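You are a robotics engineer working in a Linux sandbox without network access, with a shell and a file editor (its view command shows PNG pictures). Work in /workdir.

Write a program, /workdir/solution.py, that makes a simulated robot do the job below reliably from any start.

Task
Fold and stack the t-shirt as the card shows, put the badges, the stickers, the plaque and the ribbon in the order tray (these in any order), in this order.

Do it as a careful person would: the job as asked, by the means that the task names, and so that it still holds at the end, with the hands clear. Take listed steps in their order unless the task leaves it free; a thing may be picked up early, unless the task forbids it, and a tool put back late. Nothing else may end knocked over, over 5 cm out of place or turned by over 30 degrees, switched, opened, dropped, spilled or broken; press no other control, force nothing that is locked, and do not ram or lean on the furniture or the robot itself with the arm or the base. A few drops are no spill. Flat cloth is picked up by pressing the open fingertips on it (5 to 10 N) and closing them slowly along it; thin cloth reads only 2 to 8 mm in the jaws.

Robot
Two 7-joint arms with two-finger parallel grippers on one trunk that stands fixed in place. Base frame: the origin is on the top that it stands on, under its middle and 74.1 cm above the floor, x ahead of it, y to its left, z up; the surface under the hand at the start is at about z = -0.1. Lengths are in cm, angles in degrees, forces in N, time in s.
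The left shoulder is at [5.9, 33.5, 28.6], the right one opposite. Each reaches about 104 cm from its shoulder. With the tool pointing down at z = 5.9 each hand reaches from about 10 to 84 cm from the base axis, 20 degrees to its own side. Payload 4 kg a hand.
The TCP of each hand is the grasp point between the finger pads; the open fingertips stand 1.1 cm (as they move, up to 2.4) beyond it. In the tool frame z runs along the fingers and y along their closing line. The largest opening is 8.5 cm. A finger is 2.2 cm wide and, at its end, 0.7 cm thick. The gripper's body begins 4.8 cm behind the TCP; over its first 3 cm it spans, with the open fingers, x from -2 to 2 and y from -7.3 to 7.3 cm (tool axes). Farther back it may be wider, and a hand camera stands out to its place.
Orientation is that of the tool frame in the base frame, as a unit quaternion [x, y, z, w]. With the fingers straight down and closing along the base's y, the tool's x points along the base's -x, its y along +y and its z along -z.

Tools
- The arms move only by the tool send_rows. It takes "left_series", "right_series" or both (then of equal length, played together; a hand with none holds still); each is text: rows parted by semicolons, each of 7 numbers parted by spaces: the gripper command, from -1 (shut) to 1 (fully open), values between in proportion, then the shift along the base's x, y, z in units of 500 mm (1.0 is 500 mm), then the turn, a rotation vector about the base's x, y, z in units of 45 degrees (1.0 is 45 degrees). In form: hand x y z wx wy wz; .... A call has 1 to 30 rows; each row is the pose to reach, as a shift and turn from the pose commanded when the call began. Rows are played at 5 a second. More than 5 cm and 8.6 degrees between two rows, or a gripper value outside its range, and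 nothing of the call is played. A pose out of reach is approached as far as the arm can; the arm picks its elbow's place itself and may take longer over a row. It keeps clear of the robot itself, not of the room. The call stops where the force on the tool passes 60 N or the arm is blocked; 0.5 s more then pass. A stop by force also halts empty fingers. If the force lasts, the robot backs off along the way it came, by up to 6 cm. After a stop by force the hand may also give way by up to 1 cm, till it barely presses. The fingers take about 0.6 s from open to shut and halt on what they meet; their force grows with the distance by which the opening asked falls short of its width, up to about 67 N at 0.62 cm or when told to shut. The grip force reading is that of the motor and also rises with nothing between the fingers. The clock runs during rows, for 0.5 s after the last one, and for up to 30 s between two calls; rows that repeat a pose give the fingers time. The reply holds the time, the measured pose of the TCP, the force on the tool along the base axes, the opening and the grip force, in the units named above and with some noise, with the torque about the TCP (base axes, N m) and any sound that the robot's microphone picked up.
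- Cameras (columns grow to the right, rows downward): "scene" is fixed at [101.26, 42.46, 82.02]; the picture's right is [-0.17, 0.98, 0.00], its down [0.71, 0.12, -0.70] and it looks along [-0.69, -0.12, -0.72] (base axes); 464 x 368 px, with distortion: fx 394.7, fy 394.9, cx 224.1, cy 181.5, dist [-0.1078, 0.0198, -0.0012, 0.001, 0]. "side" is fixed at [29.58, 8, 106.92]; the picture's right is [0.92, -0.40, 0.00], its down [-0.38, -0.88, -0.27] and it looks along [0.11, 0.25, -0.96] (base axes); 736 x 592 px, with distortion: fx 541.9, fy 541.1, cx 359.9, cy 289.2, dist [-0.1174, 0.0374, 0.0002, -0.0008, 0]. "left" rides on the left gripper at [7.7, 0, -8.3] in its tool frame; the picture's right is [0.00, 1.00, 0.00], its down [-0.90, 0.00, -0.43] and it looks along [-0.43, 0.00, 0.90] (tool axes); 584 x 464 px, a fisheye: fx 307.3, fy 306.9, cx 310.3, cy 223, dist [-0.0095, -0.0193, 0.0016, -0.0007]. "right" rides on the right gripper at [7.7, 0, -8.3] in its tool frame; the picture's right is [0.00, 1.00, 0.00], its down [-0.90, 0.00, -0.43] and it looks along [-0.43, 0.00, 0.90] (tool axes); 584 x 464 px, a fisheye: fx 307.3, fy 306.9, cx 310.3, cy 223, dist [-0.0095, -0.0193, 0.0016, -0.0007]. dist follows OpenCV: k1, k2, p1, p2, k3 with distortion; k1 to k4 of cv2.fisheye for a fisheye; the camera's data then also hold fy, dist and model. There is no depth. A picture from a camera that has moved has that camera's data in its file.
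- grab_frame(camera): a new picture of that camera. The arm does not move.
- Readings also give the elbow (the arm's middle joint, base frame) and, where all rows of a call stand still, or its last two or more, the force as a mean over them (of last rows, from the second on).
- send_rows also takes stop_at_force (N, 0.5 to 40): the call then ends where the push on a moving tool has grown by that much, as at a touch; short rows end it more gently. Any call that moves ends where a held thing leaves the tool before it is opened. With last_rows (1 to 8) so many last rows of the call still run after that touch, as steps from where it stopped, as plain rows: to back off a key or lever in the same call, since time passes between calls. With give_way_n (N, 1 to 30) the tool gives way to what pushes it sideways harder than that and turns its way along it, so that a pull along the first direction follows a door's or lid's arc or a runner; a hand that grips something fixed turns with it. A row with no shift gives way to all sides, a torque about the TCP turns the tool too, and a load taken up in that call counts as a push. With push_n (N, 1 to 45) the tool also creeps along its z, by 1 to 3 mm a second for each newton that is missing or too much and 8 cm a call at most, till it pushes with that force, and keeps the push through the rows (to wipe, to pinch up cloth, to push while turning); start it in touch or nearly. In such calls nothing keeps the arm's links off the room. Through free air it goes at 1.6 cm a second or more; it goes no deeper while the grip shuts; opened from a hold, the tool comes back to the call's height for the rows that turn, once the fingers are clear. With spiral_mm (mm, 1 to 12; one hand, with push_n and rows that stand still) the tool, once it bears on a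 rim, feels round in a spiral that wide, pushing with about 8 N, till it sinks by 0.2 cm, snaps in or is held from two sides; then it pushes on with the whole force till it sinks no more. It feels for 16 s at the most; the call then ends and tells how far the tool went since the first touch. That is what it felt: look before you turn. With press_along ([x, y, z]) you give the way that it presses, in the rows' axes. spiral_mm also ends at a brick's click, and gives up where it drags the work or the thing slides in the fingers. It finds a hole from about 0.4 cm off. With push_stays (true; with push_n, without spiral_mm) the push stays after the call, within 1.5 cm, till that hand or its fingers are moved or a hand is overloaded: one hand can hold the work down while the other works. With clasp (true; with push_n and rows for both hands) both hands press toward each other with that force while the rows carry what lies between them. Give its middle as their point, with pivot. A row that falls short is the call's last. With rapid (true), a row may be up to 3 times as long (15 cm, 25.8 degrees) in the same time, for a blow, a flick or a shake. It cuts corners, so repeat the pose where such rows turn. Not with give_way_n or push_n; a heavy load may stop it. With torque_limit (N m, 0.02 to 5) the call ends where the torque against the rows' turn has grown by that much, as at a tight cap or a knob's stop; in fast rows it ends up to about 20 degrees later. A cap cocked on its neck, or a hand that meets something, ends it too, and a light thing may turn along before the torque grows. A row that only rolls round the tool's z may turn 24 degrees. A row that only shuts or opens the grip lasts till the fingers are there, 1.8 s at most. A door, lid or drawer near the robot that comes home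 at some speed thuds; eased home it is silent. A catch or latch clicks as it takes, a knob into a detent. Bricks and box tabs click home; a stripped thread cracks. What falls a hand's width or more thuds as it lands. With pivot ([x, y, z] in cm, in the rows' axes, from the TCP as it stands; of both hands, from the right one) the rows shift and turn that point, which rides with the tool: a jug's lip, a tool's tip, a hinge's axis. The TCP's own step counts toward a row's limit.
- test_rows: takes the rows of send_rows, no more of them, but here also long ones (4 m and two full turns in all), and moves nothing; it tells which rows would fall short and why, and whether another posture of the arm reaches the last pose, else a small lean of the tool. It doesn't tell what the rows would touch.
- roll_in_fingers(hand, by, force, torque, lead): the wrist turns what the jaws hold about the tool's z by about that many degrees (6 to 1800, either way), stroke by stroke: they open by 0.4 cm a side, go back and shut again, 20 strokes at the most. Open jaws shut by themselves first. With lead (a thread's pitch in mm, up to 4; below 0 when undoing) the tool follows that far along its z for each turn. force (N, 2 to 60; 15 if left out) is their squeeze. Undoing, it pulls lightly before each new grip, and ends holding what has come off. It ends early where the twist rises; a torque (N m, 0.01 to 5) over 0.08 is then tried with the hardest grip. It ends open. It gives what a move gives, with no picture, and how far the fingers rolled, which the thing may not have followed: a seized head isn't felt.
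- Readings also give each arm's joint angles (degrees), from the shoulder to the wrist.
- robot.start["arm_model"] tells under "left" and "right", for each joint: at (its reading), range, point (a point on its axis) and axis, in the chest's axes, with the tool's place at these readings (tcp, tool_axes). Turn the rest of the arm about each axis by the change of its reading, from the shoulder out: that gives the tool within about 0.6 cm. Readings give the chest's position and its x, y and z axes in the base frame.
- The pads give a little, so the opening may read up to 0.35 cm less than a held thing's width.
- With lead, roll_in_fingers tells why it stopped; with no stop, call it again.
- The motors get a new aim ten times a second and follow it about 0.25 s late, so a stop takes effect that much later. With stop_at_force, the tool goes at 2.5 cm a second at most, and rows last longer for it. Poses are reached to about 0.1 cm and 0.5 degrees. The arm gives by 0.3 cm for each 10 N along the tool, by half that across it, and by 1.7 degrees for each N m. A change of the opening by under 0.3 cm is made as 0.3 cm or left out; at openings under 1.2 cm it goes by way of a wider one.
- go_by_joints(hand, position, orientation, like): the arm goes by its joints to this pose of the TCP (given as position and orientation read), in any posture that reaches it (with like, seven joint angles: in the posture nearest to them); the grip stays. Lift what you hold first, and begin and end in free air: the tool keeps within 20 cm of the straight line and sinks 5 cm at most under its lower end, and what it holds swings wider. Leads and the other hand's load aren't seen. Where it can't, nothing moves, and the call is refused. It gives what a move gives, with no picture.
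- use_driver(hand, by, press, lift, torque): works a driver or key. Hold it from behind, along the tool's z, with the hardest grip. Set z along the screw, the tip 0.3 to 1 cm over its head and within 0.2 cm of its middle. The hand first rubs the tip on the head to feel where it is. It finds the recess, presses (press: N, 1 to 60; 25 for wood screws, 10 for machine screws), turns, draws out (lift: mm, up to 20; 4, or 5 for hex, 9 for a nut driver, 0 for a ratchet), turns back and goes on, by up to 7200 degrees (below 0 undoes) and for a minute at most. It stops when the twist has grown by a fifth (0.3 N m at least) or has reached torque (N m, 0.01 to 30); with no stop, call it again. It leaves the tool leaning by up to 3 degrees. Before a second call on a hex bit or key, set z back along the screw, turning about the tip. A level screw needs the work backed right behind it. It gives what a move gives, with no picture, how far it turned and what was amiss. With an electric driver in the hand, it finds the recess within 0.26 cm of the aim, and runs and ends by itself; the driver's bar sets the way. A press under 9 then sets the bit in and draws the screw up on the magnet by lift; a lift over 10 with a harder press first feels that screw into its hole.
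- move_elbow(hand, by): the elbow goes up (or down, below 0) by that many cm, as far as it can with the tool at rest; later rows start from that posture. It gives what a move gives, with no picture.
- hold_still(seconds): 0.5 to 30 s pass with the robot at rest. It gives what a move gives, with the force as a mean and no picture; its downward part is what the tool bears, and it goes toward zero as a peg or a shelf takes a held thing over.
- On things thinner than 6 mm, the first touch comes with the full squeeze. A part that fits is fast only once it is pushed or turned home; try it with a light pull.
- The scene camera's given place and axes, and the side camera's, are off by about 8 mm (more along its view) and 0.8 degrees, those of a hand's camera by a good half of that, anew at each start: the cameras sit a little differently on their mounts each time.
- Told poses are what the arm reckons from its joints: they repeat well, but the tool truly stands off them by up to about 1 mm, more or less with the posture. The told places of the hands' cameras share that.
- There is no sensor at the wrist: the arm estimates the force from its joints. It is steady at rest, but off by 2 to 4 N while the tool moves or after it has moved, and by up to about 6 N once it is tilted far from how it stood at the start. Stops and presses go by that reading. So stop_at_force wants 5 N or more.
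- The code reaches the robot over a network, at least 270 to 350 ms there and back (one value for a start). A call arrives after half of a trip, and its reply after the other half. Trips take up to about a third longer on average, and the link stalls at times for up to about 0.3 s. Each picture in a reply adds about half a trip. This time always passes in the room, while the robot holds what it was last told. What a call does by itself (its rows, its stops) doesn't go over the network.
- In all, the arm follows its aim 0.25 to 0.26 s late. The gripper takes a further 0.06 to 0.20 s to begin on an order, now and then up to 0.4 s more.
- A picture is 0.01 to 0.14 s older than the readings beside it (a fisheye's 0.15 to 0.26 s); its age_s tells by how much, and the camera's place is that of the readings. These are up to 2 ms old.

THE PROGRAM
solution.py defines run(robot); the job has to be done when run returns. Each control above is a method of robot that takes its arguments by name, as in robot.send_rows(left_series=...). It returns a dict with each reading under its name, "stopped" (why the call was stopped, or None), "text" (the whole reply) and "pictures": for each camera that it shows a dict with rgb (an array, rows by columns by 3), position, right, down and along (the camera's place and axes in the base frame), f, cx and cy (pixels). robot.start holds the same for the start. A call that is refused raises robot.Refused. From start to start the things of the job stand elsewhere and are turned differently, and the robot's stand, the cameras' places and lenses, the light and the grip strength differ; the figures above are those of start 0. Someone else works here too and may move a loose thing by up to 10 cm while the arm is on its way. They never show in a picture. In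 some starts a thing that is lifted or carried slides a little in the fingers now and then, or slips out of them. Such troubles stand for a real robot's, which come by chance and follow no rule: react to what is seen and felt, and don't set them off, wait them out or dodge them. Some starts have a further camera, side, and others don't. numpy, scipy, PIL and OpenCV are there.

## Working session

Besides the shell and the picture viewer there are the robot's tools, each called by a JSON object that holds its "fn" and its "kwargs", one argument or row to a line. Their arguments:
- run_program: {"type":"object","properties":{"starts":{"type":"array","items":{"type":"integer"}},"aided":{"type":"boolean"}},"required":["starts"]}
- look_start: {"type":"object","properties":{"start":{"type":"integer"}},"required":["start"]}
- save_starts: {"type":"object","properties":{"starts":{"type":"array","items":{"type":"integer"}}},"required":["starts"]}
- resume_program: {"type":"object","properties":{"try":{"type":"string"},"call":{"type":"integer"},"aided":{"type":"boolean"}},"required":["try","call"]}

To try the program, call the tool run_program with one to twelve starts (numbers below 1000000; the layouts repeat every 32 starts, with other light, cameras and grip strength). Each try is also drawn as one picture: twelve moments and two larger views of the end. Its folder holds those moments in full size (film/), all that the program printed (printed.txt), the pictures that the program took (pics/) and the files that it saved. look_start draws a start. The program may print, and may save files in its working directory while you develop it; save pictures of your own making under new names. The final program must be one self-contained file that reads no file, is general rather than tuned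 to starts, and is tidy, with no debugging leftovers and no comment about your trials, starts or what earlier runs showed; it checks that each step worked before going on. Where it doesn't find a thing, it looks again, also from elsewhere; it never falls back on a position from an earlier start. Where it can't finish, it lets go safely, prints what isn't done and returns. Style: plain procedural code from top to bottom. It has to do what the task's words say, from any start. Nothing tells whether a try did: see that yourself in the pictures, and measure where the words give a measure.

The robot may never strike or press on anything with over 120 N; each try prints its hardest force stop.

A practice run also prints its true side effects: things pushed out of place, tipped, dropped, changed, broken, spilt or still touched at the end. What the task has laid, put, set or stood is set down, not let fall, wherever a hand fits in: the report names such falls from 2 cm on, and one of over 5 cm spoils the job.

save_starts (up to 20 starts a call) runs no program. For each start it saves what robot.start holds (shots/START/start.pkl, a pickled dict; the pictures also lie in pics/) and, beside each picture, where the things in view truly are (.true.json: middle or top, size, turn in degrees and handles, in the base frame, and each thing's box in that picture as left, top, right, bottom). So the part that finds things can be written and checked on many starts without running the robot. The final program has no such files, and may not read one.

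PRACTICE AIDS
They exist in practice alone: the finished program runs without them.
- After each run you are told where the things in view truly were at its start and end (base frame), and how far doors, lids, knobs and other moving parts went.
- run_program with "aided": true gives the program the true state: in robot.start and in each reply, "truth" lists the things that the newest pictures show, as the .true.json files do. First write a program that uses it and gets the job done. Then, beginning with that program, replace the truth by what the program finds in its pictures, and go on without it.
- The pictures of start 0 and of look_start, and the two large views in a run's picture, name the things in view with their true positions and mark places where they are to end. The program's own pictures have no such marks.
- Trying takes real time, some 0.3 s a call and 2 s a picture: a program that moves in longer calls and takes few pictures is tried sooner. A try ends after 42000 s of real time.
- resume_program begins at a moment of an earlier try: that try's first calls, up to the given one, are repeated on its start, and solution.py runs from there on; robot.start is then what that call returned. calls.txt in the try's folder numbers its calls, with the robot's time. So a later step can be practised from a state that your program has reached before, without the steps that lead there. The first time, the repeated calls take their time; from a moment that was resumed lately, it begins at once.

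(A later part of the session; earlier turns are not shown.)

```bash
cd /workdir/runs; for s in 11 28 26; do tail -n +4 013_start$s/log.txt | sed 's/ l: .* r: / /' | cut -c1-330; echo; done
```

```text
PROBE trunk (np.float64(-2.3), [12, 1]) [ 8.9 -0.   2. ] None [0.3, -0.8, -1.5] oint angles: [-1.7, -15.8, 8.3, 106.8, 11.8, 79.7, 106.1] right_elbow: [-5.41, -33.19, 69.1] left joints allow a turn about the tool's z of: [0.0, 0.0] chest position: [-0.0, 0.0, 28.58] chest axes: [[1.0, 0.0, 0.0], [0.0, 1.0, 0.0], [0.0, 0.0, 1.0]]
PROBE trunk side (np.float64(-2.8), [18, 1]) [6.6 0.8 2. ] None [0.3, 2.3, -0.6] nt angles: [-1.7, -15.8, 8.3, 106.8, 11.8, 79.7, 106.1] right_elbow: [-5.41, -33.19, 69.1] left joints allow a turn about the tool's z of: [0.0, -10.0] chest position: [-0.0, 0.0, 28.58] chest axes: [[1.0, 0.0, 0.0], [0.0, 1.0, 0.0], [0.0, 0.0, 1.0]
PROBE column (np.float64(-0.3), [18, 26]) [14.8 26.3  2. ] None [-0.3, 0.8, -1.4] arm can: row 12 (row 12: the arm would meet the other arm; short by 0.4 cm and 0.0 degrees) right joints allow a turn about the tool's z of: [0.0, 0.0] chest position: [-0.0, 0.0, 28.58] chest axes: [[1.0, 0.0, 0.0], [0.0, 1.0, 0.0], [0.0, 0.0, 1.0
PROBE hands (np.float64(-2.8), [17, 54]) [35. 22.  2.] stopped in row 16 (left hand): the force on the tool changed by as much as was asked (hand on the other arm); the commanded pose now lies on the row's line, as far along as the tool got [-2.0, 1.0, -1.4]  chest axes: [[1.0, 0.0, 0.0], [0.0, 1.0, 0.0], [0.0, 0.0, 1.0]] stoppe
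PROBE hands2 (np.float64(1.2), [11, 47]) [35.  20.6  1.9] stopped in row 18 (left hand): the force on the tool changed by as much as was asked (hand on the other arm); the commanded pose now lies on the row's line, as far along as the tool got [-0.7, -0.5, -1.8]  chest axes: [[1.0, 0.0, 0.0], [0.0, 1.0, 0.0], [0.0, 0.0, 1.0]] st
PROBE column2 (np.float64(0.7), [16, 29]) [15.6 25.5  2. ] None [0.0, 0.3, -0.9]  can: row 11 (row 11: the arm would meet the robot's body; short by 0.9 cm and 0.0 degrees) right joints allow a turn about the tool's z of: [0.0, 0.0] chest position: [-0.0, 0.0, 28.58] chest axes: [[1.0, 0.0, 0.0], [0.0, 1.0, 0.0], [0.0, 0.0, 1.0]
PROBE trunk high (np.float64(-1.4), [18, 7]) [ 2.1  0.6 20. ] None [1.2, -0.3, -1.2] oint angles: [12.6, 22.2, -0.6, 91.7, 0.3, 66.4, 119.6] right_elbow: [21.62, -30.09, 67.6] left joints allow a turn about the tool's z of: [0.0, -10.0] chest position: [-0.0, 0.0, 28.58] chest axes: [[1.0, 0.0, 0.0], [0.0, 1.0, 0.0], [0.0, 0.0, 
badges right cost 2.7 [ 31.3 -39.1  -0. ] [7.3 4.9 4.9 7.1 0.8] [ 46.4 -50.1  -0. ]
   fill badges 700 1.00
Trying again: the fingers missed the badges
badges right cost 2.7 [ 31.3 -39.2  -0. ] [7.3 4.9 4.9 7.1 0.4] [ 46.3 -50.   -0. ]
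   fill badges 706 1.00
Trying again: the fingers missed the badges
badges right cost 2.6 [ 31.3 -39.3  -0. ] [7.3 4.9 4.9 7.1 0.3] [ 46.3 -50.1  -0. ]
   fill badges 706 1.00
Trying again: the fingers missed the badges
badges right cost 2.7 [ 31.2 -39.3  -0. ] [7.3 5.  5.  7.2 0.2] [ 46.3 -50.1  -0. ]
   fill badges 709 1.00
Trying again: the fingers missed the badges
badges right cost 2.6 [ 31.3 -39.3  -0. ] [7.3 4.9 4.9 7.1 0. ] [ 46.4 -50.1  -0. ]
   fill badges 701 1.00
Trying again: the fingers missed the badges
badges right cost 2.7 [ 31.3 -39.4  -0. ] [ 7.3  4.9  4.9  7.1 -0.2] [ 46.4 -50.   -0. ]
   fill badges 698 1.00
Trying again: the fingers missed the badges
badges right cost 2.6 [ 31.3 -39.3  -0. ] [7.3 4.9 4.9 7.1 0.3] [ 46.4 -50.1  -0. ]
   fill badges 701 1.00
Trying again: the fingers missed the badges
badges right cost 2.6 [ 31.3 -39.4  -0. ] [7.3 4.9 4.9 7.1 0.6] [ 46.3 -50.   -0. ]
   fill badges 709 1.00
Trying again: the fingers missed the badges
badges right cost 2.5 [ 31.3 -39.5  -0. ] [7.3 4.9 4.9 7.1 0.5] [ 46.3 -50.1  -0. ]
   fill badges 707 1.00
Trying again: the fingers missed the badges
badges right cost 2.5 [ 31.3 -39.6  -0. ] [ 7.3  4.9  4.9  7.1 -0.2] [ 46.4 -50.   -0. ]
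   fill badges 707 1.00
Trying again: the fingers missed the badges
badges right cost 2.4 [ 31.3 -39.7  -0. ] [ 7.3  4.9  4.9  7.1 -0.2] [ 46.4 -50.1  -0. ]
   fill badges 705 1.00
Trying again: the fingers missed the badges
badges right cost 2.4 [ 31.3 -39.7  -0. ] [ 7.3  4.9  4.9  7.1 -0.4] [ 46.3 -50.   -0. ]
   fill badges 710 1.00
Trying again: the fingers missed the badges
[621s t=796.1] TROUBLE not all things would go into the tray [ 31.4 -39.8  15.9] Fz0.3 w8.5 

badges right cost 0.8 [ 34.  -32.7  -0.9] [ 7.   4.7  4.7  6.9 16. ] [ 55.8 -31.8  -0.9]
   fill badges 646 0.99
   grip 4.01 4.23 21.1
   fill tray 4157 0.97
[117s t=139.8] down [ 55.8 -31.8  -0.2] Fz0.5 w4.23 stopped in row 15 (right hand): the force on the tool changed by as mu
stickers right cost 0.2 [ 39.2 -38.   -0.9] [ 5.2  5.   5.1  7.3 -9.9] [ 50.7 -29.   -0.9]
   fill stickers 410 0.74
   grip 4.44 4.6 23.7
   fill tray 3628 0.78
[158s t=190.0] down [ 50.7 -28.9  -0.2] Fz0.6 w4.6 stopped in row 15 (right hand): the force on the tool changed by as mu
ribbon right cost 0.5 [ 49.3 -50.2  -0.9] [  4.2   4.1   4.1   6.3 -69.9] [ 59.  -26.2  -0.9]
   fill ribbon 248 0.93
   grip 3.76 4.16 34.3
   fill tray 5115 0.74
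[201s t=242.4] down [ 59.  -26.2  -0.1] Fz0.8 w4.16 stopped in row 15 (right hand): the force on the tool changed by as mu
plaque right cost 0.1 [ 45.2 -45.8  -0.9] [ 6.3  3.8  3.8  6.  23.3] [ 49.1 -22.7  -0.9]
   fill plaque 455 1.00
   grip 3.48 3.73 23.1
   fill tray 1369 0.80
[239s t=291.0] down [ 49.1 -22.6  -0.1] Fz1.0 w3.73 stopped in row 15 (right hand): the force on the tool changed by as mu
[260s t=317.3] tray 2 views [ 52.4 -27.7  23.1] Fz0.7 w8.51 
    truth {'centre': [15.8, -13.0, 2.3], 'corners': [[4.5, -13.0, -0.5], [25.4, -21.3, -0.1], [26.6, -12.4, -0.7], [5.0, -7.4, -0.5]], 'top_z': 10.2, 'own_corners': [[9.0, -17.0, -0.7], [15.0, -13.0, -0.7], [24.7, -19.5, -0.8], [7.4, -8.6, -0.8]], 'lies_open': 0.21, 'neck': [24.3, -11.2, -0.4]}

stickers left cost 0.2 [42.5 39.7 -0.7] [ 5.3  5.2  5.3  7.5 -4.9] [40.2 54.7 -0.7]
   fill stickers 439 0.92
   grip 4.37 4.8 27.4
   fill tray 1167 0.95
[122s t=142.2] down [24.6  7.4 21.5] Fz0.4 w8.52 stopped in row 15 (left hand): the force on the tool changed by as muc
badges left cost 0.3 [39.6 33.5 -0.7] [  6.9   4.6   4.6   6.8 -21.6] [33.1 55.8 -0.7]
   fill badges 617 1.00
   grip 3.65 4.15 32.2
   fill tray 4740 0.82
[163s t=193.7] down [25.4 -8.  22.8] Fz-1.0 w8.52 stopped in row 15 (left hand): the force on the tool changed by as muc
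plaque left cost 0.8 [50.  45.8 -0.7] [ 6.8  4.1  4.1  6.3 65. ] [29.  49.  -0.7]
   fill plaque 534 1.00
   grip 3.80 4.12 19.7
   fill tray 1513 0.83
[201s t=237.8] down [25.4 -8.  22.8] Fz-1.0 w8.52 stopped in row 15 (left hand): the force on the tool changed by as muc
ribbon left cost 0.2 [54.1 52.8 -0.7] [ 4.3  4.2  4.3  6.5 -4.9] [26.6 53.3 -0.7]
   fill ribbon 271 0.94
   grip 3.96 4.32 19.0
   fill tray 4989 0.62
[244s t=291.0] down [25.4 -8.  22.8] Fz-1.0 w8.52 stopped in row 15 (left hand): the force on the tool changed by as muc
[264s t=315.9] tray 2 views [25.4 -8.  22.8] Fz-0.9 w8.52 
    truth {'centre': [24.1, 11.9, 2.5], 'corners': [[25.3, 0.7, -0.4], [31.3, 22.4, 0.1], [22.3, 22.6, -0.6], [19.6, 0.5, -0.4]], 'top_z': 10.4, 'own_corners': [[28.8, 5.5, -0.6], [24.1, 11.2, -0.6], [29.6, 21.5, -0.6], [20.6, 3.1, -0.6]], 'lies_open': 0.2, 'neck': [21.4, 20.2, -0.2]}
```

```bash
cd /workdir/dev; wc -l *.py; cat p1.py
```

```text
   32 cam.py
   42 dbg.py
    5 dry.py
   39 e8.py
   26 e9.py
    5 ed.py
   44 fake.py
   16 montage.py
   30 off.py
  398 p1.py
  112 p2.py
  211 p3.py
  256 p4.py
  127 p5.py
   18 t1.py
   23 t10.py
   16 t11.py
   11 t12.py
    8 t13.py
   27 t14.py
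    8 t15.py
    7 t16.py
   24 t2.py
   20 t3.py
   13 t4.py
   25 t5.py
   19 t6.py
   15 t7.py
    7 t8.py
   12 t9.py
   13 truth.py
    8 v1.py
   10 view.py
 1627 total
"""Folds the t-shirt, lays it on its pile and then puts the four small things into the order tray.

Lengths are in cm and angles in degrees, in the base frame. A pose is the 4 x 4 matrix of the tool's axes
at the point between the shut fingertips.
"""
import itertools

import cv2
import numpy as np
from scipy import ndimage, optimize
from scipy.spatial import cKDTree
from scipy.spatial.transform import Rotation

HANDS = ("left", "right")
UP = np.array([0.0, 0.0, 1.0])
TCP_TO_TIP = 2.4
FULLY_OPEN = 8.5
HOVER = 13.0

# Balls (x, y, z, radius) that cover a hand, in the tool's axes, and the radii of all balls of an arm.
HAND_BALLS = np.array([
    [0, 0, -2.8, 1.7], [0, 3.2, -7.5, 2.7], [0, -3.2, -7.5, 2.7], [0, 0, -12, 4.4], [0, 0, -17.5, 4.2],
    [0, 0, -22.5, 4.2], [0, 0, -27.5, 4.3], [8.3, 0, -11, 2.8], [-4.2, 0, -10.5, 2.4],
    [5.2, 2.2, -18, 3.0], [5.2, -2.2, -18, 3.0]])
RADII = np.r_[4.9, 4.9, 4.9, 5.3, 5.3, 4.8, 4.5, 4.3, 4.6, 4.6, HAND_BALLS[:, 3]]
MARGIN = 4.0
LIMIT_MARGINS = np.array([20, 12, 20, 12, 20, 10, 18])

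arms = {}
now = {"joints": {}, "pose": {}, "opening": dict.fromkeys(HANDS, FULLY_OPEN)}
room = {}


class Trouble(Exception):
    """A step did not go as planned."""


def unit(v):
    return v / np.linalg.norm(v, axis=-1, keepdims=True)


def heading(v):
    return np.degrees(np.arctan2(v[..., 1], v[..., 0]))


def toward(angle):
    angle = np.radians(angle)
    return np.stack([np.cos(angle), np.sin(angle), 0 * angle], -1)


def wrap(angle):
    return (angle + 180) % 360 - 180


def other(hand):
    return "left" if hand == "right" else "right"


def right_of(direction):
    return np.cross(direction, UP)


def on_table(point, height=0.0):
    return point * [1, 1, 0] + UP * (room["table"] + height)


def pose_from(axes, place):
    return np.r_[np.c_[axes, place], [[0, 0, 0, 1]]]


# ---------------------------------------------------------------- the arms and what is in their way

def spheres(centres, radius, margin=MARGIN):
    """Obstacles are rows of x, y, z, radius and the gap that an arm should keep from them."""
    centres = np.asarray(centres, float)
    sizes = [np.broadcast_to(size, centres.shape[:-1])[..., None] for size in (radius, margin)]
    return np.concatenate([centres] + sizes, -1)


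def half_space(point, normal, margin=MARGIN):
    return spheres([point - 1e5 * normal], 1e5, margin)


def read_arms(start):
    chest, turn = np.array(start["chest position"]), np.array(start["chest axes"])
    fixed = [spheres([[0, 0, 3], [0, 0, 8]], 5.5), spheres(np.linspace([0, 0, 9], [-22, 0, 92], 22), 2.6)]
    for hand in HANDS:
        model = start["arm_model"][hand]
        points, axes = chest + model["point"] @ turn, unit(model["axis"] @ turn)
        twists = np.zeros((7, 4, 4))
        twists[:, :3, :3] = np.cross(np.eye(3), axes[:, None])
        twists[:, :3, 3] = np.cross(points, axes)
        tool_axes = Rotation.from_matrix((model["tool_axes"] @ turn).T).as_matrix()
        tip = chest + model["tcp"] @ turn + TCP_TO_TIP * tool_axes[:, 2]
        shoulder, elbow, wrist = points[1::2]
        balls = np.r_[shoulder + np.outer([0.38, 0.58, 0.78], elbow - shoulder), elbow + np.outer([-2.3, 2.3], axes[3]),
                      elbow + np.outer([0.27, 0.52, 0.77], wrist - elbow), wrist + np.outer([-1.7, 1.7], axes[5]),
                      tip + HAND_BALLS[:, :3] @ tool_axes.T]
        foot = points[0] * [1, 1, 0]
        fixed += [spheres(foot + np.outer([2, 7, 12, 17, 22], UP), 4.9), spheres([foot + UP * shoulder[2]], 7.0)]
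        arms[hand] = {"at": np.array(model["at"]), "range": np.array(model["range"]).T, "twists": twists, "foot": foot,
                      "sense": np.sign(axes[0, 2]), "tool": pose_from(tool_axes, tip), "balls": np.c_[balls, np.ones(len(balls))],
                      "links": np.r_[1, 2, 2, 2, 2, 3, 3, 4, 4, 4, [6] * len(HAND_BALLS)]}
    room.update(table=0.0, obstacles={"robot": np.concatenate(fixed)})


def forward(hand, joints):
    """Poses and ball centres for an array (..., 7) of joint angles."""
    arm = arms[hand]
    angles = np.radians(joints - arm["at"])[..., None, None]
    links = np.eye(4) + np.sin(angles) * arm["twists"] + (1 - np.cos(angles)) * (arm["twists"] @ arm["twists"])
    for k in range(1, 7):
        links[..., k, :, :] = links[..., k - 1, :, :] @ links[..., k, :, :]
    return links[..., 6, :, :] @ arm["tool"], np.einsum("...bij,bj->...bi", links[..., arm["links"], :3, :], arm["balls"])


def nearest(balls, others=None, floor=0.0):
    """The obstacle that each ball comes nearest to: the room, the table raised by floor, or the other arm's balls."""
    around = np.concatenate(list(room["obstacles"].values()) + [half_space(on_table(UP, floor), UP, 1.0)])
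    around = np.broadcast_to(around, balls.shape[:-2] + around.shape)
    if others is not None:
        around = np.concatenate([around, spheres(np.broadcast_to(others, balls.shape), RADII)], -2)
    centres = np.swapaxes(around[..., :3], -1, -2)
    distance = np.sqrt(np.abs((balls ** 2).sum(-1)[..., None] + (centres ** 2).sum(-2)[..., None, :] - 2 * balls @ centres))
    leeway = (distance - RADII[:, None] - around[..., None, :, 3]) / around[..., None, :, 4]
    return np.take_along_axis(around, leeway.argmin(-1)[..., None], -2)


def closeness(balls, near):
    """For each ball: 0 with the wished gap to its obstacle or more, 1 where they touch."""
    return np.maximum(1 - (np.linalg.norm(balls - near[..., :3], axis=-1) - RADII - near[..., 3]) / near[..., 4], 0)


def tightness(hand, joints, other_joints, floor=0.0):
    balls = forward(hand, joints)[1]
    return closeness(balls, nearest(balls, forward(other(hand), other_joints)[1], floor)).max(-1)


# ---------------------------------------------------------------- planning strokes

def station(tip, closing, lean=0 * UP, twist=40, tilt=35, level=False):
    """A row of a track: the fingertips' place, the heading of the jaws' closing line, the way that the wrist should
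    lean (a vector, in degrees), how many degrees each may easily be off, and whether both tips must be equally high."""
    return np.r_[tip, closing, lean[:2], 57 / twist, 57 / tilt, 30 * level]


def fill_in(tracks):
    """Adds stations to tracks of equal length until they lie close. Also returns the indices of the given ones."""
    tracks = np.array(tracks)
    change = np.diff(tracks, axis=1)
    steps = np.maximum(np.linalg.norm(change[..., :3], axis=-1) / 14, np.linalg.norm(change[..., 3:6], axis=-1) / 35)
    marks = np.r_[0, np.cumsum(np.floor(steps.max(0)) + 1)].astype(int)
    blend = np.array([np.interp(np.arange(marks[-1] + 1), marks, row) for row in np.eye(len(marks))])
    return blend.T @ tracks, marks


def wished_axes(track):
    """The tool's x and z axes that a track asks for."""
    flat = track.reshape(-1, track.shape[-1])
    lean = Rotation.from_rotvec(np.c_[-flat[:, 5], flat[:, 4], 0 * flat[:, 0]], degrees=True)
    return [lean.apply(axis).reshape(track.shape[:-1] + (3,)) for axis in (toward(flat[:, 3] + 90), -UP)]


def first_guesses(hand, track):
    """Pairs of a track, with the jaws either way round, and rough joint angles, for each winding of the wrist."""
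    bearing = np.degrees(np.unwrap(np.radians(heading(track[:, :3] - arms[hand]["foot"]))))
    guesses = []
    for half_turns in range(-5, 6):
        turned = track + 180 * half_turns * np.eye(9)[3]
        roll = turned[:, 3] + 90 - bearing
        if abs(roll.max() + roll.min()) / 2 < 165:
            joints = np.tile([0.0, 25, 0, 95, 0, 55, 0], (len(track), 1))
            joints[:, [0, 6]] = arms[hand]["sense"] * np.c_[bearing, roll]
            guesses.append((turned, joints))
    return guesses


def improve(hand, track, joints, others, stride):
    """One Gauss-Newton step on joint angles (tries, stations, 7). Returns them and each try's cost before the step.
    From station to station the joints change as little as they can, because that is how the arm follows rows."""
    nudged = joints + 0.01 * np.eye(8, 7, -1)[:, None, None]
    poses, balls = forward(hand, nudged)
    poses = poses[..., :3, :]
    x, z = wished_axes(track)
    low, high = arms[hand]["range"]
    misfit = np.concatenate([
        4 * (poses[..., 3] - track[..., :3]), (poses[..., 0] - x) * track[..., 6:7], (poses[..., 2] - z) * track[..., 7:8],
        poses[..., 2, 1:2] * track[..., 8:], 5 * closeness(balls, nearest(balls[0], others)) ** 1.5,
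        5 * np.maximum(1 - np.minimum(nudged - low, high - nudged) / LIMIT_MARGINS, 0) ** 1.5,
        nudged[..., [2, 4]] / 120, np.maximum(1 - nudged[..., 5:6] / 15, 0)], -1)
    slopes = np.moveaxis(misfit[1:] - misfit[0], 0, -2) / 0.01
    motion = np.moveaxis((poses[1:] - poses[0]) * [30, 30, 30, 1], 0, 2).reshape(joints.shape + (12,))
    swivel = np.linalg.eigh(motion @ np.swapaxes(motion, -1, -2))[1][..., 0]
    swivel = unit(swivel[:, 1:] + swivel[:, :-1] * np.sign((swivel[:, 1:] * swivel[:, :-1]).sum(-1))[..., None])
    springs = np.eye(7) / 70 ** 2 + swivel[..., None] * swivel[..., None, :] / 2 ** 2
    tries, count = joints.shape[:2]
    steps, chain = np.diff(joints, axis=1), np.diff(np.eye(count), axis=0)
    pulls = (springs @ steps[..., None])[..., 0]
    stiffness = np.einsum("kmn,tkij->tminj", chain[:, :, None] * chain[:, None], springs, optimize=True)
    for k in range(count):
        stiffness[:, k, :, k] += slopes[:, k] @ np.swapaxes(slopes[:, k], -1, -2) + np.eye(7) * 0.02 / stride
    gradient = (slopes @ misfit[0][..., None])[..., 0] + chain.T @ pulls
    change = np.linalg.solve(stiffness.reshape(tries, 7 * count, -1), gradient.reshape(tries, -1, 1)).reshape(joints.shape)
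    cost = (misfit[0] ** 2).sum(-1)
    cost[:, 1:] += (pulls * steps).sum(-1)
    return joints - change / np.maximum(np.abs(change).max(-1, keepdims=True) / stride, 1), cost.max(1)


def plan(tracks, hands=HANDS):
    """Plans a stroke along one track, or along two at once, with whichever hands suit best.
    Returns its cost and, for each hand, which track it takes, its joint angles and its poses."""
    tracks, marks = fill_in(tracks)
    alone = {}
    for hand in hands:
        guesses = [(k,) + guess for k, track in enumerate(tracks) for guess in first_guesses(hand, track)]
        index, turned, joints = (np.array(column) for column in zip(*guesses))
        for stride in np.geomspace(30, 4, 12):
            joints, cost = improve(hand, turned, joints, None, stride)
        alone[hand] = [(hand,) + option for option in zip(cost, index, turned, joints)]
    if len(tracks) == 1:
        teams = [(option,) for hand in hands for option in alone[hand]]
        extra = [np.abs(team[0][4][0] - now["joints"][team[0][0]]).max() / 400 for team in teams]
    else:
        teams = [(a, b) for a in alone["left"] for b in alone["right"] if a[2] != b[2]]
        extra = [4 * (tightness("left", a[4], b[4]) ** 2).mean() for a, b in teams]
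    order = np.argsort([sum(option[1] for option in team) + more for team, more in zip(teams, extra)])
    teams = [teams[k] for k in order[:3 if len(tracks) == 2 else 1]]
    members = {options[0][0]: options for options in zip(*teams)}
    turned, joints = ({h: np.array([option[k] for option in members[h]]) for h in members} for k in (3, 4))
    cost = {}
    for stride in np.geomspace(12, 0.5, 8 * len(tracks)):
        for h in members:
            others = forward(other(h), joints[other(h)])[1] if len(tracks) == 2 else None
            joints[h], cost[h] = improve(h, turned[h], joints[h], others, stride)
    best = np.argmin(sum(cost.values()))
    stroke = {"cost": max(c[best] for c in cost.values()), "marks": marks, "index": {}, "joints": {}, "poses": {}}
    for h in members:
        poses = forward(h, joints[h][best])[0]
        poses[:, :3, 3] = turned[h][best, :, :3]
        stroke["index"][h], stroke["joints"][h], stroke["poses"][h] = int(members[h][best][2]), joints[h][best], poses
    return stroke


# ---------------------------------------------------------------- moving

def measured_pose(hand):
    axes = Rotation.from_quat(now["reply"][hand + "_orientation"]).as_matrix()
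    return pose_from(axes, now["reply"][hand + "_position"] + TCP_TO_TIP * axes[:, 2])


def turn_between(a, b):
    return Rotation.from_matrix(b[..., :3, :3] @ a[:3, :3].T).as_rotvec(degrees=True)


def shifted(pose, by):
    return pose_from(pose[:3, :3], pose[:3, 3] + by)


def take_in(reply, aims):
    """Notes a reply and the poses that are now commanded. Returns whether the hands reached their aims."""
    now["reply"] = reply
    arrived = not reply.get("stopped")
    for hand in HANDS:
        now["joints"][hand] = np.array(reply[hand + "_joint angles"], float)
        pose = measured_pose(hand)
        aim = aims.get(hand, now["pose"].get(hand, pose))
        off = max(np.linalg.norm(pose[:3, 3] - aim[:3, 3]), np.linalg.norm(turn_between(pose, aim)) / 3)
        now["pose"][hand] = aim if off < 0.9 and not reply.get("stopped") else pose
        arrived = arrived and off < 2
    return arrived


def move(robot, ways, pace=4.6, **options):
    """Takes one or both hands through equally long lists of (pose, opening), at most pace cm a row."""
    tcp = lambda poses: poses[..., :3, 3] - TCP_TO_TIP * poses[..., :3, 2]
    rows = {h: [(now["pose"][h], now["opening"][h])] for h in ways}
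    legs = list(zip(*ways.values()))
    for ends, most in zip(legs, np.broadcast_to(pace, len(legs))):
        starts = [rows[h][-1] for h in ways]
        steps = 1 + int(max(max(np.linalg.norm(tcp(b[0]) - tcp(a[0])) / most, np.linalg.norm(turn_between(a[0], b[0])) / 7.9)
                            for a, b in zip(starts, ends)))
        for h, (a, was), (b, opening) in zip(ways, starts, ends):
            for share in np.arange(1, steps + 1) / steps:
                axes = Rotation.from_rotvec(share * turn_between(a, b), degrees=True).as_matrix() @ a[:3, :3]
                rows[h].append((pose_from(axes, a[:3, 3] + share * (b - a)[:3, 3]), was + share * (opening - was)))
    for first in range(1, len(rows[next(iter(ways))]), 30):
        series, aims = {}, {}
        for h in ways:
            poses, openings = (np.array(column) for column in zip(*rows[h][first:first + 30]))
            table = np.c_[np.clip(2 * openings / FULLY_OPEN - 1, -1, 1), (tcp(poses) - tcp(now["pose"][h])) / 50,
                          turn_between(now["pose"][h], poses) / 45]
            series[h + "_series"] = ";".join(" ".join(f"{value:.5f}" for value in row) for row in table)
            aims[h], now["opening"][h] = poses[-1], openings[-1]
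        if not take_in(robot.send_rows(**series, **options), aims):
            if now["reply"]["stopped"] and "stop_at_force" in options:
                return
            raise Trouble(now["reply"]["stopped"] or "an arm fell short of its aim")


def find_route(hand, start, goal, other_joints):
    """Corners of a free way through the joint angles, well above the table. None where there is none."""
    dice, count, floor = np.random.default_rng(0), 250, HOVER - 1.5
    shares = (dice.uniform(-0.3, 1.3, (count, 1)) + 0.4 * dice.normal(size=(count, 7))).clip(0, 1)
    stray = dice.normal(size=(count, 7)) * dice.uniform(size=(count, 1)) * [30, 25, 15, 25, 15, 25, 30]
    low, high = arms[hand]["range"]
    nodes = np.r_[[start, goal], np.clip(start + shares * (goal - start) + stray, low + 10, high - 10)]
    tight = tightness(hand, nodes, other_joints, floor)
    if tight[1] > 0.9:
        return None
    keep = (tight < 0.2) | (np.arange(len(nodes)) < 2)
    nodes, allowed = nodes[keep], np.maximum(tight[keep] + 0.1, 0.3)
    length = np.linalg.norm(nodes[:, None] - nodes, axis=-1) + 20
    rest = np.where(np.arange(len(nodes)) == 1, -1e4, length[1])
    reached, parent = np.r_[0, np.full(len(nodes) - 1, np.inf)], {}
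    for batch in [1, 20, 20] + [80] * 10:
        score = np.where(np.isinf(reached), reached[:, None] + length + rest, np.inf)
        picks = np.argsort(score, axis=None)[:batch]
        i, j = np.unravel_index(picks[np.isfinite(score.flat[picks])], score.shape)
        if not len(i):
            break
        for a, b, worst in zip(i, j, tightness(hand, np.linspace(nodes[i], nodes[j], 20), other_joints, floor).max(0)):
            if worst < max(allowed[a], allowed[b]) and reached[a] + length[a, b] < reached[b]:
                reached[b], parent[b] = reached[a] + length[a, b], a
        length[i, j] = np.inf
        if 1 in parent:
            route = [1]
            while parent[route[0]]:
                route.insert(0, parent[route[0]])
            return nodes[route]
    return None


def go(robot, hand, joints, splits=2):
    """Takes an arm straight through its joint angles, in halves where the robot declines the whole way."""
    pose = forward(hand, joints)[0]
    try:
        reply = robot.go_by_joints(hand=hand, position=(pose[:3, 3] - TCP_TO_TIP * pose[:3, 2]).tolist(),
                                   orientation=Rotation.from_matrix(pose[:3, :3]).as_quat().tolist(), like=joints.tolist())
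    except robot.Refused as refusal:
        if not splits:
            raise Trouble(str(refusal))
        for part in ((now["joints"][hand] + joints) / 2, joints):
            go(robot, hand, part, splits - 1)
        return
    if not take_in(reply, {hand: pose}):
        raise Trouble(reply["stopped"] or "an arm fell short of its aim")


def parking(hand, busy, away_from):
    """Joint angles at which an arm is clear of the other arm's (busy) and out of the view down on a place."""
    here = now["joints"][hand]
    bent = [(-12, 128, 64), (5, 112, 63), (-8, 100, 88), (22, 92, 66), (-25, 100, 100)]
    options = np.array([here] + [[turn, a, 0, b, 0, c, roll] for turn in range(-130, 131, 13) for a, b, c in bent
                                 for roll in (np.clip(here[6], -120, 120), 0)])
    balls, others = forward(hand, options)[1], forward(other(hand), busy)[1]
    apart = (np.linalg.norm(balls[:, :, None] - others.reshape(-1, 3), axis=-1) - RADII[:, None] - np.tile(RADII, len(busy))).min((1, 2))
    tight = closeness(balls, nearest(balls, None, HOVER - 1.5) * [1, 1, 1, 1, 2]).max(1)
    over = np.linalg.norm((balls - away_from)[:, 8:, :2], axis=-1).min(1)
    cost = 100 * tight ** 2 + 5 * np.maximum(8 - apart, 0) + np.maximum(32 - over, 0) + np.abs(options - here).max(1) / 20
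    return options[np.argmin(cost)]


def travel(robot, goals):
    """Takes empty hands through free air to their goals (joint angles), one after the other."""
    goals = [(h, joints) for h, joints in goals.items() if np.abs(joints - now["joints"][h]).max() > 0.5]
    orders = list(itertools.permutations(goals))
    if len(goals) == 2:
        orders += [(None,) + order for order in orders]
    for order in orders:
        at, legs = dict(now["joints"]), []
        for step in order:
            if step is None:
                first, goal = order[1]
                step = other(first), parking(other(first), np.linspace(at[first], goal, 6), forward(first, goal)[0][:3, 3])
            route = find_route(step[0], at[step[0]], step[1], at[other(step[0])])
            if route is None:
                break
            at[step[0]] = step[1]
            legs += [(step[0], corner) for corner in route]
        else:
            for hand, corner in legs:
                go(robot, hand, corner)
            return
    raise Trouble("there is no free way for the arms")


def get_ready(robot, stroke, keep_in_view=None):
    """Brings the hands to where a stroke begins; a hand that has no part in it moves out of the way."""
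    if stroke["cost"] > 25:
        raise Trouble("the arms cannot reach there")
    goals = {h: joints[0] for h, joints in stroke["joints"].items()}
    if len(goals) == 1:
        (hand, joints), = stroke["joints"].items()
        place = stroke["poses"][hand][0, :3, 3] if keep_in_view is None else keep_in_view
        goals = {other(hand): parking(other(hand), joints, place), **goals}
    travel(robot, goals)
```

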